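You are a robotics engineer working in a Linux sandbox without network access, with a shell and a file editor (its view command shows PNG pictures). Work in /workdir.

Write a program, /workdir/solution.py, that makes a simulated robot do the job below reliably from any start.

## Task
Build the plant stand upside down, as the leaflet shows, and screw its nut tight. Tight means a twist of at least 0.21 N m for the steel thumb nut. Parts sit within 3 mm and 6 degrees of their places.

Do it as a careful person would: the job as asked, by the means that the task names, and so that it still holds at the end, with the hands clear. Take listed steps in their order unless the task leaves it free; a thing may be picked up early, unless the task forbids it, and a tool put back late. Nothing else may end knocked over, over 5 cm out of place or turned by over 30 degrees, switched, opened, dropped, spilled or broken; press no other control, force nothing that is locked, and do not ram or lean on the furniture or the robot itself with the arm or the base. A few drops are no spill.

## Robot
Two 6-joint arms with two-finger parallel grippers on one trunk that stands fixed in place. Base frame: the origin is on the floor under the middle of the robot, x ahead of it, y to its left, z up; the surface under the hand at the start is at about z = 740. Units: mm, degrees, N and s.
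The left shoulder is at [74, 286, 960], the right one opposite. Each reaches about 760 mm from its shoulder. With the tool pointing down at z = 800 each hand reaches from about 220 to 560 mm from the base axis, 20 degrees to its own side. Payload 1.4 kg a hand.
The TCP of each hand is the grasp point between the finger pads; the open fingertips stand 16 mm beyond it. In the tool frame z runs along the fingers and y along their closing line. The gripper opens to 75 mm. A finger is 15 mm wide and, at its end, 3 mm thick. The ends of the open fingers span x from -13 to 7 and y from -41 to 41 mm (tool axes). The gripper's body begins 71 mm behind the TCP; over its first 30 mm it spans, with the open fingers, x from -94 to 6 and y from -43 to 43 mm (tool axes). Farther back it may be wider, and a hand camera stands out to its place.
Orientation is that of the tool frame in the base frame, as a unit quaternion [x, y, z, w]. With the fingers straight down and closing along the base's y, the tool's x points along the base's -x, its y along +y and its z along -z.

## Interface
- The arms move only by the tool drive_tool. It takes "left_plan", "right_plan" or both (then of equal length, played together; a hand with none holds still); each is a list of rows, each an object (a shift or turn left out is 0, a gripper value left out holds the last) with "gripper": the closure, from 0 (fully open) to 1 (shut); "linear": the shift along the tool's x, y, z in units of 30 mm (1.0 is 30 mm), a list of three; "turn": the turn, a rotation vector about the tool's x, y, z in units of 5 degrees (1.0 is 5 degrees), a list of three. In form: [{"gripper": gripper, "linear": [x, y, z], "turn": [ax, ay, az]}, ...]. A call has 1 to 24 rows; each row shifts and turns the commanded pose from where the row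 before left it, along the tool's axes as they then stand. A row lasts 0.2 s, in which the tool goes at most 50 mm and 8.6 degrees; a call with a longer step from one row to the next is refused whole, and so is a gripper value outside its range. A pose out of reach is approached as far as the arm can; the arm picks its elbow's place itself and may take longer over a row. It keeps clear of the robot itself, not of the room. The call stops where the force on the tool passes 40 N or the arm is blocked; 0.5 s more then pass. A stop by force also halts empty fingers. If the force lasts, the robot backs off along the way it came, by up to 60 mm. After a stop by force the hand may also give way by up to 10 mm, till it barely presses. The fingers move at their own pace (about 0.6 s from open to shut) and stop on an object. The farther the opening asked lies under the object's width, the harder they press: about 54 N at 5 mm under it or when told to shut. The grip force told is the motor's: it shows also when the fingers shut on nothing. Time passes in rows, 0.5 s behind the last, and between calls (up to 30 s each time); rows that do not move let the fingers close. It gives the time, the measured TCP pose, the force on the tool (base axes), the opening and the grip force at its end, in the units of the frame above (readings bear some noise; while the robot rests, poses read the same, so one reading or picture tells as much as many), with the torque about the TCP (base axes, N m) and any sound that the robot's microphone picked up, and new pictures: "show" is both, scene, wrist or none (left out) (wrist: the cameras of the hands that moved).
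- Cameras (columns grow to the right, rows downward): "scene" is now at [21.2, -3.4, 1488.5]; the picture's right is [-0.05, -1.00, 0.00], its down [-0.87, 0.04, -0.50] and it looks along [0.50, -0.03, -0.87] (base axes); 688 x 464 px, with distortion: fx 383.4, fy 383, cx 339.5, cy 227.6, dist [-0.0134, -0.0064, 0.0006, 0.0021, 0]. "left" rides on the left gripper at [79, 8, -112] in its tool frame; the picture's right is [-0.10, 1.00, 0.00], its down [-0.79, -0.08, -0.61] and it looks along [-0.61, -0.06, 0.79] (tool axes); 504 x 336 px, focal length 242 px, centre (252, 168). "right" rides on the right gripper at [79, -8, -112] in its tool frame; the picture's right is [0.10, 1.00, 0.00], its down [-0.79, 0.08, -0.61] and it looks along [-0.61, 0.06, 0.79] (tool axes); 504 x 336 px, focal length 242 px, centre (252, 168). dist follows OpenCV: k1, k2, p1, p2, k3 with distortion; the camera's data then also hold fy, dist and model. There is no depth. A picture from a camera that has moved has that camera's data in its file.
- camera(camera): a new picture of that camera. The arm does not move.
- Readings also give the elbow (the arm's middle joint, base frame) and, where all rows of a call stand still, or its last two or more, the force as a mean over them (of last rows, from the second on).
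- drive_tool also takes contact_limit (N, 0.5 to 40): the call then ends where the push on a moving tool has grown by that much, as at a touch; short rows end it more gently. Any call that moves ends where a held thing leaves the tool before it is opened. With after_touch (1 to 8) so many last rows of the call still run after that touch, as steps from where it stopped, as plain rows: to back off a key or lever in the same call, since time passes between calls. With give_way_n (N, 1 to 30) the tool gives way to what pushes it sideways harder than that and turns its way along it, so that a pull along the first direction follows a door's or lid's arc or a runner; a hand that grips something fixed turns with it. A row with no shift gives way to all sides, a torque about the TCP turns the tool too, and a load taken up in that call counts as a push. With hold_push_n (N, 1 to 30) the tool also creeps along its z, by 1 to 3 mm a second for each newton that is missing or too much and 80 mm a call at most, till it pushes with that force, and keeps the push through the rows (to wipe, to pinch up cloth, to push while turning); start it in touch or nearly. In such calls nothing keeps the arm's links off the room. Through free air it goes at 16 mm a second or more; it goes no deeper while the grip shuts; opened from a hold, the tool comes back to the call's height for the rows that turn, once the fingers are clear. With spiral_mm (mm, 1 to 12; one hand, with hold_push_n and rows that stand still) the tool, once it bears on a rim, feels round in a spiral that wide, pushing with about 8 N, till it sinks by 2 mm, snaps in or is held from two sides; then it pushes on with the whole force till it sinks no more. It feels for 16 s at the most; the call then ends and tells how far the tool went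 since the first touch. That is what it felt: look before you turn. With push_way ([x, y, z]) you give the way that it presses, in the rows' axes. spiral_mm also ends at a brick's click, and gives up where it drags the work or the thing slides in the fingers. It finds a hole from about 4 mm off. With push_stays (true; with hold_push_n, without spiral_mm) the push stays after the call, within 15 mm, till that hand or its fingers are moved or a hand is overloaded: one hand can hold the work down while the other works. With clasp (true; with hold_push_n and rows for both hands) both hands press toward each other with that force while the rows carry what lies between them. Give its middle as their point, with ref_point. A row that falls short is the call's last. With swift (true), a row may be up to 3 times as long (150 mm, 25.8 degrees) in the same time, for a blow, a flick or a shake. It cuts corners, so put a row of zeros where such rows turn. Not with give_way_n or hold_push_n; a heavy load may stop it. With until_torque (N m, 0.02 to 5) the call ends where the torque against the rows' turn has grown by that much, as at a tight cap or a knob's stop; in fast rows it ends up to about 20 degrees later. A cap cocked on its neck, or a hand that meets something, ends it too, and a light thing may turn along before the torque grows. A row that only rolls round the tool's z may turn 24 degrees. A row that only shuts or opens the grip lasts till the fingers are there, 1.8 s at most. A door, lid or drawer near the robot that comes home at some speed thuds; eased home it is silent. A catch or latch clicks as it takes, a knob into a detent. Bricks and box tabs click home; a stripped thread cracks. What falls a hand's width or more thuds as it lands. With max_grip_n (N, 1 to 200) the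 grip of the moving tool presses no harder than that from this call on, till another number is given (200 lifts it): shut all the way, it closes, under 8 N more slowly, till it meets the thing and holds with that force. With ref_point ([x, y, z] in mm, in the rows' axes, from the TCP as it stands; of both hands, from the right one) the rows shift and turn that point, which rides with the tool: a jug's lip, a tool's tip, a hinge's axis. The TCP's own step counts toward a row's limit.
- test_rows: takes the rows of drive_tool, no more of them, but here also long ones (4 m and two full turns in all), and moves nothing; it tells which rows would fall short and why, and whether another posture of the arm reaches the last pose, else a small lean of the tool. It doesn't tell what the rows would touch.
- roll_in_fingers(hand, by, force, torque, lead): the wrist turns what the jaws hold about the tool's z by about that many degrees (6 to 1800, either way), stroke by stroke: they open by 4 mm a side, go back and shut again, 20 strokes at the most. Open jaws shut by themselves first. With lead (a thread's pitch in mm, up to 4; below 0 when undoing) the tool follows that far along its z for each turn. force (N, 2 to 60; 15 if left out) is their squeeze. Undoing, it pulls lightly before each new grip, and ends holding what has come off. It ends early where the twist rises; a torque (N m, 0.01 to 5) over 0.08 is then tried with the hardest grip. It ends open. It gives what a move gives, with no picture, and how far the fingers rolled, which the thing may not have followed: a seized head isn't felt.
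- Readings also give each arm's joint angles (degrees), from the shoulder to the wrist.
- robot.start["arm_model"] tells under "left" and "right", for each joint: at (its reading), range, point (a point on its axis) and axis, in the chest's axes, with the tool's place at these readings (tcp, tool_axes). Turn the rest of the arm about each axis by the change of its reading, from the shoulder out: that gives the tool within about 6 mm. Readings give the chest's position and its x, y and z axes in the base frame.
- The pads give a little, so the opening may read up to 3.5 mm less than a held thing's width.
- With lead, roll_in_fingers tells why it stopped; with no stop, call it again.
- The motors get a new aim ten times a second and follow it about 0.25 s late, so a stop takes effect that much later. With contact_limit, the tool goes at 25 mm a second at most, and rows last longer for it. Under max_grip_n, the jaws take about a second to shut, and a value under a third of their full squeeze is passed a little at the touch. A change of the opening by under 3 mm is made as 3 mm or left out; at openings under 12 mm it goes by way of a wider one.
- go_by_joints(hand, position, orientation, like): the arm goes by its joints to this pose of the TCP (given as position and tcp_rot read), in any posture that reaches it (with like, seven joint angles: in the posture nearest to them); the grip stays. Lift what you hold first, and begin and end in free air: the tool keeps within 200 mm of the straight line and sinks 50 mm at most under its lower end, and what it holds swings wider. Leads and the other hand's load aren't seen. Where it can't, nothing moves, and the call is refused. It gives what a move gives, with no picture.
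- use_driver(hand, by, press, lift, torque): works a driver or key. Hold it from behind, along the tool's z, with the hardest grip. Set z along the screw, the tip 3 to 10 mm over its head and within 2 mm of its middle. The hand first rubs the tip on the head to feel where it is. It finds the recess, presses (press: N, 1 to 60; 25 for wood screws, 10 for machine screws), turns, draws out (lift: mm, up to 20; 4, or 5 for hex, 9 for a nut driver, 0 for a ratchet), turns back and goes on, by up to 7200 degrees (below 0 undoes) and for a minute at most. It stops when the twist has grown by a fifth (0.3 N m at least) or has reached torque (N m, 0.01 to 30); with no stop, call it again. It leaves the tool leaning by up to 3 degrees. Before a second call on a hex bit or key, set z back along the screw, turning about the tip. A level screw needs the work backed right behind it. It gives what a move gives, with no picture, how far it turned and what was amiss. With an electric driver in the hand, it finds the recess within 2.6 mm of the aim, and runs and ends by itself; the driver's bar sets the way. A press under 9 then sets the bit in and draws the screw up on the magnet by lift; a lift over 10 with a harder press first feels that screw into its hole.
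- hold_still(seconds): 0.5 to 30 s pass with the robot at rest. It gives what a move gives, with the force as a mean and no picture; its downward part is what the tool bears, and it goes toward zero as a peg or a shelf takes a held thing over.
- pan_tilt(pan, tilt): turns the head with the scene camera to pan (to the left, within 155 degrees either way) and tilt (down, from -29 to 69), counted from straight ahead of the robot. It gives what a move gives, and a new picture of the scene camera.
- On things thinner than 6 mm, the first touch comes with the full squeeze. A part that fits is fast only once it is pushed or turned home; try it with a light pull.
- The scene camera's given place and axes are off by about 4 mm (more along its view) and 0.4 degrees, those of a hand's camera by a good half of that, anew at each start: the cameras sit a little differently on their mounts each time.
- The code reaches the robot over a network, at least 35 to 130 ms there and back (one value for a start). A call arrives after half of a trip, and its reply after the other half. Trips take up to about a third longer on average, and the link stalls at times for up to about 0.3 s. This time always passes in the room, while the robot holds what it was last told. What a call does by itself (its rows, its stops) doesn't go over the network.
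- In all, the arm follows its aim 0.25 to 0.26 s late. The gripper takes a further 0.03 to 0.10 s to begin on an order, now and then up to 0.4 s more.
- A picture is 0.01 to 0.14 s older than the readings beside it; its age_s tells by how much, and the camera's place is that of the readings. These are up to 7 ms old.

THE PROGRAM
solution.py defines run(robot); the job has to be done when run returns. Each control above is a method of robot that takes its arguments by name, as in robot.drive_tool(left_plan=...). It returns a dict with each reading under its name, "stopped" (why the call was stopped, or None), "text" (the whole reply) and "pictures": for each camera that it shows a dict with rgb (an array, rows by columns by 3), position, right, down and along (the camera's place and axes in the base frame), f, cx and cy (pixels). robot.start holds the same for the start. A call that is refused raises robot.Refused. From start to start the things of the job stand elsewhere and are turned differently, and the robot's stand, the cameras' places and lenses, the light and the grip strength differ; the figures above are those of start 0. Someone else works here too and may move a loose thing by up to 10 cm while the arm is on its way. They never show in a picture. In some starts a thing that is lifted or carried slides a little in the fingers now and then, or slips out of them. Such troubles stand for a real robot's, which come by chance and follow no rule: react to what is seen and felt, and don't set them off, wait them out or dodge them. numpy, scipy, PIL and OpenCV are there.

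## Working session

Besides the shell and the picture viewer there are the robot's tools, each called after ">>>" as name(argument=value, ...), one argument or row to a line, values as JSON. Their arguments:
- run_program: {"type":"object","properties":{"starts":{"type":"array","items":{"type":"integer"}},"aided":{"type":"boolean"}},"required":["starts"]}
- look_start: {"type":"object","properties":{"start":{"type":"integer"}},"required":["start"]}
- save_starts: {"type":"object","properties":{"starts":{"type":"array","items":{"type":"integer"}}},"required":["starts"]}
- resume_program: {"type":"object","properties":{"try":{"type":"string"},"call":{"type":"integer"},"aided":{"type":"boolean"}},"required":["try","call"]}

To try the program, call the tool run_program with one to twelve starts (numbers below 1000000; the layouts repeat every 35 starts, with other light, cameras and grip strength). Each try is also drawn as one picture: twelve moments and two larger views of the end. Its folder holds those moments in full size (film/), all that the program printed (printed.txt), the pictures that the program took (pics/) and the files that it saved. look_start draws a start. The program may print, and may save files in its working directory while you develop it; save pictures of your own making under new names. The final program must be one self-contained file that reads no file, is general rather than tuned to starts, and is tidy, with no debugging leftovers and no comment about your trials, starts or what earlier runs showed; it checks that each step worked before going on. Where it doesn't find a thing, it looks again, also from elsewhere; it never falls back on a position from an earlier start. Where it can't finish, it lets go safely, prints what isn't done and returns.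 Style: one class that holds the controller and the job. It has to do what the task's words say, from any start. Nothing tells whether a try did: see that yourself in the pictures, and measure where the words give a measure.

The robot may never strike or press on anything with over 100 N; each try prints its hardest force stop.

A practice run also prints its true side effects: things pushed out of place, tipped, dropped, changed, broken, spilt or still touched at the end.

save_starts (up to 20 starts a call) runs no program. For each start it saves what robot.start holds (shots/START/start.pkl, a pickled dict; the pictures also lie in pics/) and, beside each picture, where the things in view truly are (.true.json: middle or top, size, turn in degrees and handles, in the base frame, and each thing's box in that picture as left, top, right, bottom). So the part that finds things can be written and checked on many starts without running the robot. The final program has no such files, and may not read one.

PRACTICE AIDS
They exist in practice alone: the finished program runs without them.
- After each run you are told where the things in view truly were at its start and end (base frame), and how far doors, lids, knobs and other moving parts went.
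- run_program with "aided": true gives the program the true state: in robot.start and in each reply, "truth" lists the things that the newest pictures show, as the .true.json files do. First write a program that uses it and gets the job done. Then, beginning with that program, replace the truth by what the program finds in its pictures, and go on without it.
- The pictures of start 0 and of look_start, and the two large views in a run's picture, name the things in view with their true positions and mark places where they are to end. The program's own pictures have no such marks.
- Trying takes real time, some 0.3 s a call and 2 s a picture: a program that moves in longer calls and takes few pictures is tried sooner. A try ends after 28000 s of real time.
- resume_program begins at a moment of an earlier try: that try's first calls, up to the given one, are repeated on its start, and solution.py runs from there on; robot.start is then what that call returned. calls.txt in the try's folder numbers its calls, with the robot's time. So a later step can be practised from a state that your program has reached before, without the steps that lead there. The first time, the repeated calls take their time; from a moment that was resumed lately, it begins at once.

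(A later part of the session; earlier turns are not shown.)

```bash
cd /workdir; ls; wc -l p/*.py
```

```text
c1.pkl
c1.py
c2.pkl
c2.py
c3.py
c4.py
c5.pkl
c5.py
c6.pkl
c6.py
c7.py
cal.py
dev.py
e1.py
e2.py
e3.py
ed.py
f1.py
final.py
fx1.py
fx10.py
fx11.py
fx12.py
fx13.py
fx2.py
fx3.py
fx4.py
fx5.py
fx6.py
fx7.py
fx8.py
fx9.py
g1.py
g2.py
h1.py
h2.py
job.py
k0.py
k1.py
k2.py
k3.py
k4.py
k5.py
l1.py
lg.sh
lib.py
lib33.py
mk.sh
mont.py
n1.py
o1.pkl
o1.py
o2.py
o3.py
o4.py
ov.py
p
p_031
p_032
p_033
p_034
p_035
pics
plot.py
r1.py
r2.py
r3.py
r4.py
runs
s1.py
s10.py
s10_0.pkl
s10_1.pkl
s2.py
s3.py
s7.py
s8.py
s9.py
shapefit.py
shots
solution.py
src
start0
t1.py
t2.py
t3.py
t4.py
t5.py
t6.py
t6.txt
t6a.txt
t7.py
t8.py
truth.py
u1.py
u10.py
u11.py
u2.py
u3.py
u4.py
u5.py
u6.py
u7.py
u8.py
u9.py
v
x1.py
x2.py
x3.py
x4.py
x5.py
x6.py
x7.py
z2.py
zo.py
zoom.py
   209 p/10_geometry.py
   203 p/20_shapes.py
    70 p/25_hand.py
   161 p/30_vision.py
   123 p/35_colour.py
    82 p/37_grasps.py
   185 p/40_state.py
   291 p/50_seeing.py
   256 p/60_moving.py
   201 p/70_planning.py
   475 p/80_job.py
    99 p/85_nut.py
     3 p/90_run.py
  2358 total
```

```bash
cd /workdir; cat p/37_grasps.py p/70_planning.py
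```

```text
# ---------------------------------------------------------------- grasps and seats

def pinch(x, lowest, bearing, lean):
    """Tool poses on a part: the pads' ends are centred over x, the lowest corner of a fingertip is at a height,
    and the fingers lean toward a bearing, with the camera behind them."""
    angle = np.radians(lean)
    drop = 6 * np.cos(angle) + np.maximum(7 * np.sin(angle), -9 * np.sin(angle))
    return shift(x, 0, lowest + drop) @ rz(bearing) @ ry(-lean) @ DOWN @ shift(z=-10)


def grasps_of(kind):
    """The ways to hold a kind of part: tool poses in its frame, the widths held, and what each way costs."""
    around = np.arange(0, 360, 15)
    if kind == 'top':
        lowest, bearing, lean = grid([150, 159], around, np.arange(0, 51, 10))
        return pinch(0, lowest, bearing, lean), np.full(len(lean), 7.6), lean / 60 + (lowest - 150) / 6
    if kind == 'cleat':
        x, bearing, lean = grid(np.arange(-54, 55, 6), [0, 180], np.arange(-30, 46, 5))
        return pinch(x, 3, bearing, lean), np.full(len(x), 44), np.abs(x) / 25 + np.abs(lean) / 60
    if kind == 'pillar':
        by_head = grid([101], np.arange(0, 360, 45), np.r_[-110:-59:10, 0:111:5])
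        by_shaft = grid([63, 19], np.arange(0, 360, 45), np.r_[-130:-49:10, 50:131:10])
        z, bearing, lean = np.c_[by_head, by_shaft]
        return (shift(z=z) @ rz(bearing) @ ry(-lean) @ DOWN @ shift(3, 0, -4),
                np.where(z < 80, 39, np.where(bearing % 90, 51, 48)), np.abs(np.abs(lean) - 35) / 50 + (101 - z) / 25)
    if kind == 'leg':
        x, depth, lean = grid([19, 23, 27, 32, 37], [38, 33, 28, 23], [10, 14, 18, 22, 26, 30])
        by_faces = pinch(x, np.interp(x, *np.transpose(LEG_UPPER)) - depth, 0, lean)
        costs = (38 - depth) / 25 + ramp(x, 28, 48) + np.abs(lean - 18) / 20
        side, bearing, lean = grid([90, -90], [0, 180], np.arange(-30, 61, 10))
        by_edges = shift(15, 0, 21.3) @ ry(-7) @ rx(side) @ pinch(0, -4.5, bearing, lean)
        return (np.r_[by_faces, by_edges], np.r_[np.full(len(x), 14), np.full(len(side), 36.5)],
                np.r_[costs, 4 + np.abs(lean) / 60])
    if kind == 'plate':
        bearing, lean = grid(around, np.arange(0, 46, 5))
        return pinch(0, 4, bearing, lean), np.full(len(lean), 20.9), lean / 25
    lowest, bearing, lean = grid([3.5, 6.5, 9.5], around, np.arange(0, 46, 5))
    return pinch(0, lowest, bearing, lean), np.full(len(lean), 29.6), lean / 30 + (lowest - 3.5) / 4


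GRASPS = {kind: grasps_of(kind) for kind in RESTS}
ROUND = ('top', 'plate', 'nut')

# Where each part belongs: on which part, in which poses, and how far above these it first meets the stand.
SEATS = {
    'cleat': ('top', shift(z=15.8) @ rz(np.array([0, 180])), ROD_TIP - 15.8),
    'pillar': ('top', shift(z=17.9) @ rz(np.arange(0, 360, 90)), ROD_TIP - 17.9),
    'leg': ('pillar', rz(np.arange(0, 360, 90)) @ shift(25.0, 0, 87.2), 39.8),
    'plate': ('top', shift(z=144.9) @ rz(np.arange(0, 360, 15)), ROD_TIP - 144.9),
    'nut': ('top', shift(z=164.4) @ rz(np.arange(0, 360, 15)), ROD_TIP - 164.4),
}
LEG_SAG = shift(-0.5, 0, -0.3) @ ry(2.2)  # how a leg hangs in the play of its slot
NUT_HOME = shift(z=156.9)  # The nut's seat is where its thread begins; from there it is screwed down to here.
TWIST = 0.34  # N m: what the nut is tightened to, with room for the reading's error


def backed_off(tools, mm):
    """Tool poses drawn back from a grasp, half along the fingers and half upward."""
    return shift(*np.moveaxis(mm * unit(UP - tools[..., :3, 2]), -1, 0)) @ tools


def way_down(target):
    """The one way, from above, to where a part is set down."""
    return (shift(z=np.array([40, 0])) @ target)[None]


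def opening_for(kind, width):
    return min(width + (20 if kind == 'leg' else 26), FULL_OPENING)


GATES = {kind: 13.2 if kind == 'cleat' else depth for kind, (_, _, depth) in SEATS.items()}
WATCHED = {'cleat': [(48, 0, 18), (-48, 0, 18), (0, 0, 18)], 'pillar': [(0, 0, 0), (0, 0, 25), (0, 0, -10)],
           'leg': [(-6, 0, 0), (-6, 0, 30), (-24, 0, 0), (30, 0, 15)], 'plate': [(0, 0, 0), (0, 0, -20)],
           'nut': [(0, 0, 0), (0, 0, -10)]}
LET_GO_BY = {'cleat': 6, 'pillar': 6, 'leg': 24, 'plate': 6, 'nut': 0}  # how far over its seat, if it has to be
EASY = {'cleat': 3.0, 'pillar': 1.3, 'leg': 1.5, 'plate': 1.6, 'nut': 1.2}


def level(T):
    return shift(T[0, 3], T[1, 3]) @ rz(heading(T))


    # ------------------------------------------------------------ choosing grasps and places

    def strain(self, hand, tools):
        """What it costs to pass through the tool poses along the last axis but two: more near the joints' ends."""
        q = self.joints_to(hand, tools)
        room, elbow = joint_room(q).min(-1), q[..., 2].min(-1)
        return np.where(room > (1 if self.held(hand) else 3), 2.5 * ramp(room, 16, 3) ** 2 + 2 * ramp(elbow, 75, 30) ** 2, np.inf)

    def cramp(self, hand, tools, opening, solids, with_arm=True):
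        """What it costs to have the hand at these poses: more near solids.

        A grasp that is planned has to leave room for the millimetres by which it will be off once it is made.
        """
        points, spare = hand_skin(hand, opening), 0 if self.held(hand) else 2
        tips, rest = points[points[:, 2] > -5], points[points[:, 2] <= -5]
        if distance(apply(tools, tips).reshape(-1, 3), solids, 5).min() < spare - 1.7:
            return np.inf
        if with_arm:
            room = self.clearance(hand, self.joints_to(hand, tools), rest, solids).min()
        else:
            room = distance(apply(tools, rest).reshape(-1, 3), solids, 12).min()
        return 2 * ramp(room, 12, 3) ** 2 if room > spare + 1 else np.inf

    def free_seats(self, name):
        """The poses on its parent that a part may still take."""
        _, seats, _ = SEATS[kind_of(name)]
        taken = [self.local[leg][:3, 3] for leg in LEGS if leg in self.fitted and name in LEGS]
        return np.array([seat for seat in seats if all(np.linalg.norm(seat[:3, 3] - at) > 15 for at in taken)])

    def ways_in(self, name, seats=None, above=0):
        """For given seats, or else all free ones: poses of a part from over the stand down to a height above that seat."""
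        parent, _, depth = SEATS[kind_of(name)]
        lifts = shift(z=np.linspace(depth + 15, above, 4))
        return self.pose(parent) @ lifts @ (self.free_seats(name) if seats is None else seats)[:, None]

    def choose_seat(self, name, seat=None):
        """The seat that a held part can best be led to, and how far over it the hand has to stop.

        None if there is no such seat, or if the part is not held any more.
        """
        hand, seats = self.parent.get(name), self.free_seats(name) if seat is None else seat[None]
        if hand in SIDE and self.holding(hand):
            for above in range(0, LET_GO_BY[kind_of(name)] + 1, 6):
                choice = self.choose(name, self.ways_in(name, seats, above))
                if choice:
                    return seats[choice[4]], above
        return None

    def choose(self, name, ways, limit=np.inf, known=None):
        """The best way to take a part and lead it along one of several ways, each a row of its poses.

        Gives the cost, hand, grasp, width and number of the way, or None if nothing is cheaper than the limit.
        Calls that differ only by the stand's place may share what is known about cramped grasps.
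        """
        kind = kind_of(name)
        riders = self.riders(name)
        stand = [] if kind == 'top' else [other for other in self.riders('top') if other not in riders]
        known = {} if known is None else known
        best = None
        for hand in [self.parent[name]] if self.parent[name] in SIDE else self.free_hands():
            holding = self.held(hand) == name
            grasps, widths, costs = GRASPS[kind]
            if holding:
                grasps, widths, costs = inv(self.local[name])[None], [self.opening(hand)], np.zeros(1)
            at = self.pose(name) @ grasps
            picks = np.stack([backed_off(at, 45), backed_off(at, 20), at, shift(z=50 * (kind != 'top')) @ at], 1)
            if hand not in known:
                known[hand] = (costs if holding else costs + self.strain(hand, picks) + self.mistrust(hand, at),
                               np.full(len(grasps), 0.0 if holding else np.nan), np.full((len(grasps), len(ways)), np.nan))
            costs, at_pick, at_stand = known[hand]
            usable = np.flatnonzero(costs + np.nan_to_num(at_pick) + np.nan_to_num(at_stand).min(1) < limit)
            tools = ways[None] @ grasps[usable, None, None]
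            totals = costs[usable, None] + self.strain(hand, tools)
            around = self.obstacles(hand, riders + stand, False)
            checks = 0
            for i, way in zip(*np.unravel_index(np.argsort(totals, None), totals.shape)):
                cost, grasp, width = totals[i, way], usable[i], widths[usable[i]]
                if cost >= limit or checks > 1200:
                    break
                if at_pick[grasp] == np.inf:
                    continue
                checks += 1
                passed = np.r_[tools[i, way], backed_off(tools[i, way, -1:], 30)]
                if np.isnan(at_stand[grasp, way]):
                    at_stand[grasp, way] = self.cramp(hand, passed, width + 12, self.solids(stand), False)
                if np.isnan(at_pick[grasp]) and cost + at_stand[grasp, way] < limit:
                    beside = around + self.solids(riders[1:] + stand)
                    at_pick[grasp] = self.cramp(hand, picks[grasp, :3], opening_for(kind, width), beside + self.solids([name]))
                    if at_pick[grasp] < np.inf == self.cramp(hand, picks[grasp, 2:3], width, beside, False):
                        at_pick[grasp] = np.inf
                cost += at_stand[grasp, way] + at_pick[grasp]
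                if cost < limit:
                    cost += self.cramp(hand, passed, width + 12, around)
                if cost < limit:
                    limit, best = cost, (cost, hand, grasps[grasp], width, way)
        return best

    def mistrust(self, hand, tools, width=1):
        """What it costs to go near the tool poses at which a hand has failed."""
        result = np.zeros(len(tools))
        for T in self.failed[hand]:
            apart = inv(T) @ tools
            result += 2 * np.exp(-(np.linalg.norm(apart[:, :3, 3], axis=1) / 30 + angle_of(apart) / 20) / width)
        return result

    def spots(self, name, cost):
        """Free places on the board for a part, each with what it costs: the cheapest first, well apart."""
        x, y = grid(np.arange(-130, 131, 10.0), np.arange(-370, 371, 10.0))
        board = self.pose('board')
        places = apply(board, np.c_[x, y, 0 * x])
        radius = np.linalg.norm((SKIN[kind_of(name)] - MIDDLE[kind_of(name)]) * [1, 1, name != 'top'], axis=1).max()
        solids = self.solids(set(self.local) - {'board', *self.riders(name), *self.riders('left'), *self.riders('right')})
        room = np.min([distance(places + z * UP, solids + TRUNK, 250) for z in (3, 100, 150)], 0) - radius
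        inside = np.minimum(160 - np.abs(x), 400 - np.abs(y))
        costs = cost(places) + 1.5 * ramp(room, 60, 10) ** 2 + ramp(inside, 90, 50) ** 2
        chosen = []
        for i in np.argsort(costs):
            if room[i] > 10 and inside[i] >= 50 and all(np.linalg.norm(places[i] - place) > 35 for _, place in chosen):
                chosen.append((costs[i], places[i]))
        return chosen

    def choose_stand_move(self, name, limit):
        """Where to carry the stand so that a part can be fitted at a cost under a limit: that cost and pose, or None."""
        local, now = self.local['top'], self.pose('top')

        def cost(places):
            reach = {hand: np.linalg.norm((places - shoulder(hand)[:3, 3])[:, :2], axis=1) for hand in SIDE}
            return (ramp(reach['right'], 400, 560) * 3) ** 2 / 2 + ramp(reach['left'], 430, 650) * 1.5 + (
                ramp(np.minimum(*reach.values()), 340, 240) * 2 + np.linalg.norm(places - now[:3, 3], axis=1) / 400)

        best, known = None, {}
        stay = (cost(now[None, :3, 3])[0], now[:3, 3])
        for place_cost, place in [stay] + self.spots('top', cost)[:8]:
            for spin in sorted(np.arange(-165, 181, 15), key=abs):
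                extra = 0.5 * place_cost + abs(spin) / 400
                if extra >= limit:
                    break
                target = shift(*(place - now[:3, 3])) @ now @ rz(spin)
                self.local['top'] = inv(self.pose('board')) @ target
                fitting = self.choose(name, self.ways_in(name), limit=limit - extra, known=known)
                self.local['top'] = local
                way = self.stand_way(target) if fitting else None
                if way is not None:
                    carrying = self.choose('top', way[None, ::max(len(way) // 4, 1)], limit=3 * (limit - extra - fitting[0]))
                    if carrying:
                        limit = extra + fitting[0] + carrying[0] / 3
                        best = (limit, target)
        return best

    def stand_way(self, target):
        """Poses of the stand on its way to a target, low over the board. None if something is in the way."""
        now = self.pose('top')
        solids = self.solids(set(self.local) - {'board', *self.riders('top'), *self.riders('left'), *self.riders('right')})
        for lift in (7, 30):
            way = shift(z=lift) @ np.r_[now[None], between(now, target, 20, 6)]
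            room = distance(apply(way, self.carried('top')).reshape(-1, 3), solids + TRUNK, 10).reshape(len(way), -1).min(1)
            if room.min() > min(8, room[0] - 1):
                return way
        return None

    def plan(self, name, limit=12):
        """What it costs to fit a part from where it is, and where the stand goes first (None if it stays)."""
        choice = self.choose(name, self.ways_in(name), limit)
        staying = (choice[0] if choice else np.inf, None)
        if staying[0] <= EASY[kind_of(name)]:
            return staying
        return self.choose_stand_move(name, min(staying[0] - 0.4, limit)) or staying

    def handy_spots(self, name):
        """Free places for a part, the best first: in easy reach, and not far from where it is."""
        def cost(places):
            reach = np.min([np.linalg.norm((places - shoulder(hand)[:3, 3])[:, :2], axis=1) for hand in SIDE], 0)
            return np.abs(reach - 360) / 100 + np.linalg.norm(places - self.pose(name)[:3, 3], axis=1) / 400

        return [place for _, place in self.spots(name, cost)]

    def choose_rest(self, name, limit):
        """Where to set a part down so that it can then be fitted at a cost under a limit. None if nowhere."""
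        kind, parent, local = kind_of(name), self.parent[name], self.local[name]
        best = None
        for place in self.handy_spots(name)[:4]:
            for rest, _ in RESTS[kind]:
                for yaw in range(0, 360, 30):
                    target = shift(*place) @ rz(yaw) @ shift(*-apply(rest, MIDDLE[kind])[:2]) @ rest
                    carrying = self.choose(name, way_down(target), 3 * limit)
                    if carrying:
                        self.parent[name], self.local[name] = 'board', inv(self.pose('board')) @ target
                        total = self.plan(name, limit - carrying[0] / 3)[0] + carrying[0] / 3
                        self.parent[name], self.local[name] = parent, local
                        if total < limit:
                            limit, best = total - 0.2, target
        return best

    def choose_touchdown(self, name):
        """Where a held part can be brought down to the board leaning as it does. None if nowhere."""
        leaning = frame(self.pose(name)[:3, :3])
        points = apply(leaning, SKIN[kind_of(name)])
        resting = shift(*-points.mean(0)[:2], -points[:, 2].min()) @ leaning
        targets = np.array([shift(*place) @ rz(yaw) @ resting for place in self.handy_spots(name)[:8] for yaw in (0, -45, 45)])
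        choice = self.choose(name, np.concatenate([way_down(target) for target in targets])) if len(targets) else None
        return choice and targets[choice[4]]
```

```bash
cd /workdir; cat p/80_job.py
```

```text
    # ------------------------------------------------------------ finding the parts

    def loose(self):
        return [name for name in PARTS if name not in self.fitted and self.parent.get(name, 'board') == 'board']

    def survey(self):
        """Looks over the table with the scene camera, and searches for the parts that are not where expected."""
        for hand in SIDE:
            self.park(hand)
        picture = self.look('scene')
        for name in self.loose():
            if name not in self.local or name in self.missed:
                self.find(picture, name)

    def begin(self):
        """Finds the board and the parts, and learns how far the arms' readings are off."""
        picture = self.note('scene', self.reply['pictures']['scene'])
        for pan in (0, -45, 45, None):
            if self.find_board(picture):
                break
            if pan is None:
                raise RuntimeError('the board is not found')
            picture = self.note('scene', self.robot.pan_tilt(pan=pan, tilt=58)['pictures']['scene'])
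        self.find(picture, 'top')
        for hand in SIDE:
            self.park(hand)
        x, y, _ = apply(self.pose('board'), (0, 70, 0))
        reply = self.robot.pan_tilt(pan=float(np.degrees(np.arctan2(y, x))), tilt=60)
        self.covariance[self.slot['scene', 'mount'], self.slot['scene', 'mount']] += spread(1, 0.15)
        picture = self.note('scene', reply['pictures']['scene'])
        if not self.find_board(picture):
            raise RuntimeError('the board is not made out')
        for name in self.loose():
            self.find(picture, name)
        for hand in SIDE:
            self.calibrate(hand)
        for name in self.loose():
            if name not in self.local or name in self.missed:
                self.locate(name)

    def calibrate(self, hand):
        """Looks at the board from three sides, so that the filter learns an arm's errors."""
        targets = apply(self.pose('board'), [(20, 170 * SIDE[hand], 20)])
        ahead = (targets[0] - shoulder(hand)[:3, 3]) * [1, 1, 0]
        for aside, height, reach in ((0, 60, 400), (-60, 45, 350), (60, 45, 350)):
            wanted = apply(rz(aside), unit(ahead)) * np.cos(np.radians(height)) - UP * np.sin(np.radians(height))
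            if self.go_and_see(hand, targets, [reach, reach + 50], [height - 10, height, height + 10],
                               lambda sights: 6 * np.linalg.norm(sights - wanted, axis=1)):
                self.look(hand)
        if self.doubt(hand) > 10:
            raise RuntimeError(f'the {hand} camera does not make out the board')
        self.park(hand)

    def close_look(self, point, reach, cost, leave_out=()):
        """A picture of a point from about this far, by the nearest free hand that can take one. Else None."""
        targets = point + np.array([(0, 0, 0)] * 4 + [(1, 0, 0), (0, 1, 0), (-1, 0, 0), (0, -1, 0)]) * reach / 5
        for hand in sorted(self.free_hands(), key=lambda hand: np.linalg.norm(point - shoulder(hand)[:3, 3])):
            if not self.held(OTHER[hand]):
                self.park(OTHER[hand])
            if self.opening(hand) < 60:
                self.grip(hand, FULL_OPENING)
            if self.go_and_see(hand, targets, [reach, reach + 40, reach + 90], range(20, 71, 10),
                               lambda sights: cost(sights) + self.rng.uniform(0, 0.3, len(sights))):
                return self.look(hand, leave_out)
        return None

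    def middle(self, name):
        return apply(self.pose(name), MIDDLE[kind_of(name)])

    def lies_flat(self, name):
        """Whether a part stands upright or upside down on the board, away from its edges."""
        local = self.local[name]
        inside = (np.abs(apply(local, MIDDLE[kind_of(name)])[:2]) < [140, 380]).all()
        return inside and abs(wrap(tilt(local), 180)) < 3 and abs(apply(local, SKIN[kind_of(name)])[:, 2].min()) < 2

    def examine(self, name):
        """Finds a part anew from close by, where it is expected: from two sides unless it lies flat."""
        reach = 300 if name == 'top' else 210
        if self.parent[name] == 'rack':
            self.close_look(self.middle(name), reach, lambda sights: 2 * sights[:, 2])
            return name in self.seen
        first = self.close_look(self.middle(name), reach, lambda sights: 2 * sights[:, 2], self.riders(name))
        if first is None or not self.find(first, name):
            return False
        if self.lies_flat(name):
            return True
        sight = unit(self.middle(name) - self.eye(first['camera'])[:3, 3])
        second = self.close_look(self.middle(name), reach, lambda sights: 6 * np.abs(sights @ sight - 0.6), self.riders(name))
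        return second is None or self.find(second, name, first)

    def locate(self, name):
        """Makes sure from close by how a part lies. If it is not there, searches the whole table for it.

        False if it is not found; then it is not reckoned with any more.
        """
        self.false_leads = []
        for spot in [None] * 3 + [(0, 380), (-60, 130), (60, -100), (0, -400), (-120, 500), (130, 500), (60, 100), None]:
            if name in self.local and (name not in self.missed or self.parent[name] == 'rack'):
                if self.examine(name):
                    return True
                for hand in SIDE:
                    self.failed[hand].append(self.pose(hand))
                self.attach(name, 'board')
                self.missed.add(name)
                self.false_leads.append(apply(self.local[name], MIDDLE[kind_of(name)]))
            if spot is None:
                self.survey()
            else:
                picture = self.close_look(apply(self.pose('board'), (*spot, 0)), 360, lambda sights: 2 * sights[:, 2])
                if picture:
                    self.find(picture, name)
        if name != 'top':
            for known in (self.parent, self.local):
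                known.pop(name, None)
            self.missed.discard(name)
        return False

    def require(self, name):
        """Locates a part, and those near it that are not where they were."""
        if not self.locate(name):
            raise RuntimeError(f'the {name} is not found')
        for other in self.loose():
            if other in self.missed and np.linalg.norm(self.middle(other) - self.middle(name)) < 220:
                self.locate(other)

    # ------------------------------------------------------------ taking and letting go

    def take(self, name, hand, grasp, width):
        """Grips a part. False if it is not where it was, or the fingers do not close on it."""
        kind = kind_of(name)
        self.make_room(hand, [backed_off(self.pose(name) @ grasp, mm) for mm in (0, 45)])
        if abs(self.opening(hand) - opening_for(kind, width)) > 4:
            self.grip(hand, opening_for(kind, width))
        if not self.reach(hand, backed_off(self.pose(name) @ grasp, 45)):
            self.failed[hand].append(self.pose(name) @ grasp)
            return False
        if self.parent[name] == 'board':
            self.loosen(name, (2.5, 2.5, 0), (0, 0, 2.5))
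        self.look(hand)
        if name in self.missed:
            return False
        reached = self.line(hand, backed_off(self.pose(name) @ grasp, 14))
        self.look(hand)
        reached = reached and self.line(hand, self.pose(name) @ grasp, mm=5)
        if reached:
            self.settle(hand, self.pose(name) @ grasp, 1.3)
        else:
            self.failed[hand].append(self.pose(name) @ grasp)
        if not reached or abs(self.grip(hand, 0) - width + 1) > 3:
            self.let_go(hand, width)
            self.missed.add(name)
            return False
        tool = self.pose(hand)
        self.attach(name, hand)
        self.loosen(name, (0.6, 2, 0.6), (1.5, 0.7, 1.5), tool)
        self.constrain(hand, name, grasp, (20, 0.3, 20), (3 if kind in ROUND else 0.5, 20, 3 if kind in ROUND else 0.5))
        self.width[hand] = self.opening(hand)
        return True

    def holding(self, hand):
        """Whether the fingers are still on what they took; None if they took nothing. A lost part counts as missed."""
        name = self.held(hand)
        if name and (abs(self.opening(hand) - self.width[hand]) > 2.5 or 'left the tool' in str(self.reply['stopped'])):
            self.attach(name, 'board')
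            self.missed.add(name)
        return name and bool(self.held(hand))

    def let_go(self, hand, width):
        """Takes the strain out of an arm, opens its fingers and draws them back."""
        self.drive(hand, [self.joints[hand]], free=False)
        self.grip(hand, min(width + 14, FULL_OPENING))
        self.line(hand, backed_off(self.goal(hand), 45))

    def measure_held(self, hand, *cameras):
        """Measures a held part anew, since it may have slid in the fingers."""
        self.loosen(self.held(hand), (0.7, 0.15, 0.7), (0.3, 1.0, 0.3), self.pose(hand))
        for camera in cameras:
            self.look(camera)

    def jolt(self):
        """Allows for the stand and its loose-fitting parts having been nudged."""
        self.loosen('top', (1, 1, 0), (0, 0, 0.8))
        for name in self.fitted:
            self.loosen(name, (0.15, 0.15, 0), (0.1, 0.1, 0.5))

    def fetch(self, name, choice):
        """Takes a part in a chosen way, if it is not held yet, and lifts it. False if it is not held then."""
        _, hand, grasp, width, _ = choice
        if self.held(hand) != name and self.take(name, hand, grasp, width):
            self.line(hand, shift(z=50) @ self.goal(hand), mm=8)
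            if self.holding(hand):
                self.measure_held(hand, hand)
                self.mark(f'{name}_held')
        return self.held(hand) == name

    def set_down(self, hand, target):
        """Lowers what a hand holds onto the board, and lets it go."""
        name = self.held(hand)
        down = between(self.goal(hand), shift(z=-1) @ target @ inv(self.local[name]), 3, 4)
        self.follow(hand, np.r_[down, [down[-1]] * 3], free=False,
                    push=np.r_[np.zeros(len(down)), 0.3, 0.6, 0.9] * self.load(hand)[0])
        if self.holding(hand):
            self.put(name, 'board', inv(self.pose('board')) @ target, spread((3, 3, 0.3), (0.25, 0.25, 3)))
        self.let_go(hand, max(self.width[hand], 20))
        self.look(hand)

    def move_part(self, name, target):
        """Sets a part down at a target."""
        choice = self.choose(name, way_down(target))
        if choice and self.fetch(name, choice):
            hand = choice[1]
            if self.reach(hand, shift(z=40) @ target @ inv(self.local[name])) and self.holding(hand):
                self.measure_held(hand, hand)
                self.line(hand, shift(z=12) @ target @ inv(self.local[name]))
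                self.set_down(hand, target)

    def put_down(self, hand):
        """Gets rid of what a hand holds, from as low as can be."""
        name = self.held(hand)
        target = self.choose_touchdown(name)
        if target is not None:
            self.move_part(name, target)
        if self.held(hand):
            self.attach(name, 'board')
            self.let_go(hand, self.width[hand])
        self.missed.add(name)

    def move_stand(self, target):
        """Carries the stand by its rod, low over the board."""
        way = self.stand_way(target)
        choice = None if way is None else self.choose('top', way[None, ::max(len(way) // 4, 1)])
        if not choice:
            return
        _, hand, grasp, width, _ = choice
        self.make_room(hand, way[::2] @ grasp)
        if not self.take('top', hand, grasp, width):
            return
        grasp = inv(self.local['top'])
        self.follow(hand, [self.goal(hand)] * 3, free=False, push=np.array([0.7, 0.4, 0.1]) * self.load(hand)[0])
        self.line(hand, way[0] @ grasp)
        if self.holding(hand) and self.follow(hand, np.r_[way, way[-1:]] @ grasp):
            self.line(hand, way[-1] @ grasp)
        if self.holding(hand):
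            self.set_down(hand, self.pose('board') @ level(inv(self.pose('board')) @ self.pose('top')))
        else:
            self.let_go(hand, 20)

    # ------------------------------------------------------------ fitting

    def stand_lost(self):
        """Whether the stand was not where it should show."""
        return 'top' not in self.local or 'top' in self.missed and not self.seen & set(self.fitted)

    def offset(self, name, seat):
        """Where a part is, seen from its seat."""
        return (inv(self.pose(SEATS[kind_of(name)][0]) @ seat) @ self.pose(name))[:3, 3]

    def height(self, name, seat):
        return self.offset(name, seat)[2]

    def tool_over(self, name, seat, height, aside=(0, 0)):
        """The tool pose at which a held part is at a height over its seat."""
        return self.pose(SEATS[kind_of(name)][0]) @ seat @ shift(*aside, height) @ inv(self.local[name])

    def watch(self, name, seat, height):
        """Gives a second camera that sees how a held part meets the stand: if it can be, the other hand's from the side."""
        hand = self.parent[name]
        spot = self.pose(SEATS[kind_of(name)][0]) @ seat @ shift(z=height)
        targets = apply(spot, WATCHED[kind_of(name)])
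        own = unit((targets.mean(0) - self.eye(hand)[:3, 3]) * [1, 1, 0])
        seated = self.tool_over(name, seat, 0)
        needed = self.arm_room(hand, [self.tool_over(name, seat, height), seated, backed_off(seated, 45)])
        if self.opening(OTHER[hand]) < 70:
            self.grip(OTHER[hand], FULL_OPENING)
        past_fingers = 0.65 * (name == 'nut')
        if self.go_and_see(OTHER[hand], targets, [180, 210, 240, 280, 330], [5, 15, 25, 35, 45], lambda sights:
                           3 * (np.abs(sights @ own) - past_fingers) ** 2 + 3 * np.abs(sights[:, 2] + 0.35), needed):
            return OTHER[hand]
        self.park(OTHER[hand])
        return 'scene'

    def enter(self, name, seat, gate, watcher):
        """Leads a held part past the height at which it meets its hole or pins. False if it stays on the rim.

        Each dab that ends on the rim rules out the spots around it, and shows how far the arm drifts on its way
        down. The part is then rubbed round the spot where the hole is likeliest, and the next dab goes there.
        """
        hand = self.parent[name]
        spots = np.stack(grid(*[np.arange(-4, 4.1, 0.4)] * 2), -1)
        apart = np.linalg.norm(spots[:, None] - spots, axis=2)
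        outward = (0.5 * (name in LEGS), 0)
        odds = np.exp(-np.linalg.norm(spots - outward, axis=1) / 0.6)
        drifts = [np.zeros(2)]
        for dab in range(6):
            if dab % 2 == 0:
                if not self.line(hand, self.tool_over(name, seat, gate + 6, outward), mm=6):
                    return False
                self.measure_held(hand, hand, watcher)
            if not self.choose_seat(name, seat):
                return False
            aside = spots[np.argmax(np.exp(-apart ** 2 / 2) @ odds)] - np.mean(drifts, 0)
            heights = gate + np.array([5, 4, 2, 0, -2, -4, -4.5, -5])
            way = np.r_[between(self.goal(hand), self.tool_over(name, seat, heights[0], aside), 5, 2),
                        [self.tool_over(name, seat, z, aside) for z in heights[1:]]]
            arrived = self.follow(hand, way, free=False, push=np.r_[np.zeros(len(way) - 3), 0.5, 1, 1.5])
            rim = self.offset(name, seat)
            if not arrived or rim[2] > gate + 4 or np.linalg.norm(rim[:2]) > 6:
                return False
            drifts.append(rim[:2] - aside)
            odds *= 1 - 0.9 * np.exp(-(np.linalg.norm(spots - rim[:2], axis=1) / 1.3) ** 4)
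            if rim[2] > gate - 3:
                middle = spots[np.argmax(np.exp(-apart ** 2 / 2) @ odds)] - np.mean(drifts, 0)
                circle = middle + 3.2 * apply(rz(np.arange(0, 360, 45)), (1, 0, 0))[:, 0, :2]
                self.follow(hand, [self.tool_over(name, seat, rim[2] - 3, at) for at in [*circle, middle, middle]],
                            free=False, push=np.r_[np.ones(8), 2.5, 2.5])
            if self.height(name, seat) < gate - 3:
                return bool(self.holding(hand))
            self.jolt()
        return False

    def lower(self, name, seat, above):
        """Slides a held part down its rod, pins or slot till it stops, or to a height if that is above its seat.

        The hand pushes as hard as the part resists, and rocks it where it sticks.
        """
        hand = self.parent[name]
        push, step, stalls = 0.5, 8.0, 0
        for _ in range(30):
            before = self.height(name, seat)
            wanted = max(before - step, above or min(before, 0) - 1)
            heights = np.linspace(before, wanted, int(step / 5) + 3)[1:]
            rocking = rz(1.5 * stalls * np.sin(np.linspace(0, 2 * np.pi, len(heights))))
            self.follow(hand, [self.tool_over(name, seat @ rock, z) for rock, z in zip(rocking, heights)], free=False, push=push)
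            now = self.height(name, seat)
            stalls = stalls + 1 if before - now < 0.7 else 0
            if not self.holding(hand) or stalls > (0 if now < 1.2 else 4) or above and now < above + 2:
                return
            push = np.clip(push + 0.3 * (now - wanted) + bool(stalls), 2 if now < 4 else 0.5, 6)
            step = np.clip(1.5 * (before - now) + 3, 3 + 4 * bool(stalls), 24)

    def hover(self, name, seat):
        """Brings a held part over its seat, with room for it to slide in the fingers, and measures it there."""
        hand, depth = self.parent[name], SEATS[kind_of(name)][2]
        self.make_room(hand, [self.tool_over(name, seat, z) for z in (depth + 16, depth / 2, 0)])
        tools = np.array([self.tool_over(name, seat, depth + above) for above in (28, 22, 15)])
        if not self.reach(hand, tools[np.argmax(np.minimum(joint_room(self.joints_to(hand, tools)), 8))]):
            return False
        self.jolt()
        self.measure_held(hand, hand)
        return not self.stand_lost() and bool(self.choose_seat(name, seat))

    def fit_part(self, name, seat):
        """Leads a held part to a seat and lets it go there. If it does not go in, it is lifted clear again."""
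        hand, gate, depth = self.parent[name], GATES[kind_of(name)], SEATS[kind_of(name)][2]
        if not self.hover(name, seat):
            return
        if gate < depth - 1:
            self.line(hand, self.tool_over(name, seat, depth + 6))
            self.line(hand, self.tool_over(name, seat, gate + 20), mm=8)
        watcher = self.watch(name, seat, gate)
        self.measure_held(hand, watcher)
        self.mark(f'{name}_gate')
        entered = self.choose_seat(name, seat) and self.enter(name, seat, gate, watcher)
        if not self.bring_home(name, hand, seat, entered, [hand, watcher]) and watcher in SIDE:
            self.failed[watcher].append(self.pose(watcher))

    def bring_home(self, name, hand, seat, entered, cameras):
        """Slides a part that has entered as far down as its hand can, lets it go, and looks at it.

        False if it stays too high up for that; then it is lifted clear.
        """
        parent, _, depth = SEATS[kind_of(name)]
        place = entered and self.choose_seat(name, seat)
        if place:
            self.lower(name, seat, place[1])
        *aside, height = self.offset(name, seat)
        if height > LET_GO_BY[kind_of(name)] + 3 if self.held(hand) else np.hypot(*aside) > 5:
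            self.line(hand, shift(z=depth + 20 - height) @ self.pose(hand), mm=6)
            return False
        self.attach(name, parent)
        self.fitted.append(name)
        self.unsettled[name] = seat
        self.let_go(hand, self.width[hand])
        resting = seat @ shift(z=max(height, 0)) @ (LEG_SAG if name in LEGS else np.eye(4))
        self.put(name, parent, resting, spread((0.5, 0.5, 2), (0.7, 0.7, 1.5)))
        self.jolt()
        for camera in cameras:
            self.look(camera)
        return True

    def check_seat(self, name, tolerance):
        """Sees whether a part that was let go on the stand is home. If it stands higher, slides it on down."""
        seat = self.unsettled[name]
        for _ in range(3):
            if name in self.missed or np.sqrt(self.covariance[self.slot[name], self.slot[name]][2, 2]) > 0.8:
                self.jolt()
                self.close_look(self.middle(name), 220, lambda sights: -3 * sights[:, 2])
        self.say(name, 'seated at', self.offset(name, seat), name in self.missed)
        if name in self.missed:
            self.attach(name, 'board')
            self.fitted.remove(name)
            del self.unsettled[name]
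        elif self.height(name, seat) < tolerance:
            del self.unsettled[name]
        else:
            choice = self.choose(name, np.array([[self.pose(name), self.pose(self.parent[name]) @ seat]]))
            if choice and self.take(name, *choice[1:4]):
                self.fitted.remove(name)
                del self.unsettled[name]
                self.bring_home(name, choice[1], seat, True, [choice[1]])

    def prepare(self, name):
        """Sets the stand or a part elsewhere if that makes the part easier to fit. True if it can be fetched now."""
        if self.parent.get(name) not in [*SIDE, 'rack'] or self.parent[name] == 'rack' and name in self.missed:
            self.require(name)
        cost, stand_target = self.plan(name)
        if cost > EASY[kind_of(name)] + 5:
            rest = self.choose_rest(name, min(cost - 2, 12))
            if rest is not None:
                self.move_part(name, rest)
                return False
        if stand_target is not None:
            self.require('top')
            self.move_stand(stand_target)
        elif self.parent[name] in SIDE:
            self.put_down(self.parent[name])
            return False
        return not self.stand_lost()

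    def add(self, name):
        """Fetches a part and fits it, till it is seen to be home."""
        self.failed = {hand: [] for hand in SIDE}
        for attempt in range(14):
            if self.stand_lost():
                self.require('top')
            if name not in self.fitted:
                if not self.choose_seat(name) and self.prepare(name):
                    choice = self.choose(name, self.ways_in(name))
                    if choice:
                        self.fetch(name, choice)
                place = self.choose_seat(name)
                if place and not self.stand_lost():
                    self.fit_part(name, place[0])
            if name in self.unsettled:
                self.check_seat(name, min(1.6 + 0.3 * attempt, 2.5))
            if name in self.fitted and name not in self.unsettled:
                self.mark(f'{name}_done')
                return
        raise RuntimeError(f'the {name} does not go into its place')

    def mark(self, tag):
        pass

    def build(self):
        """Does the job. Where it cannot, it frees its hands and tells what is left."""
        try:
            if 'board' not in self.local:
                self.begin()
                self.mark('begun')
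            for name in PARTS[1:]:
                if name not in self.fitted:
                    self.add(name)
            self.tighten()
            self.mark('tight')
        except (RuntimeError, self.robot.Refused) as trouble:
            left = [name for name in PARTS[1:] if name not in self.fitted or name in self.unsettled]
            print(f'Stopped: {trouble}. Not fitted: {", ".join(left) or "nothing"}. The nut is not tight.')
            self.say('STOPPED', trouble)
            for hand in SIDE:
                if self.held(hand):
                    self.put_down(hand)
        if 'board' in self.local:
            for hand in SIDE:
                self.park(hand)
```

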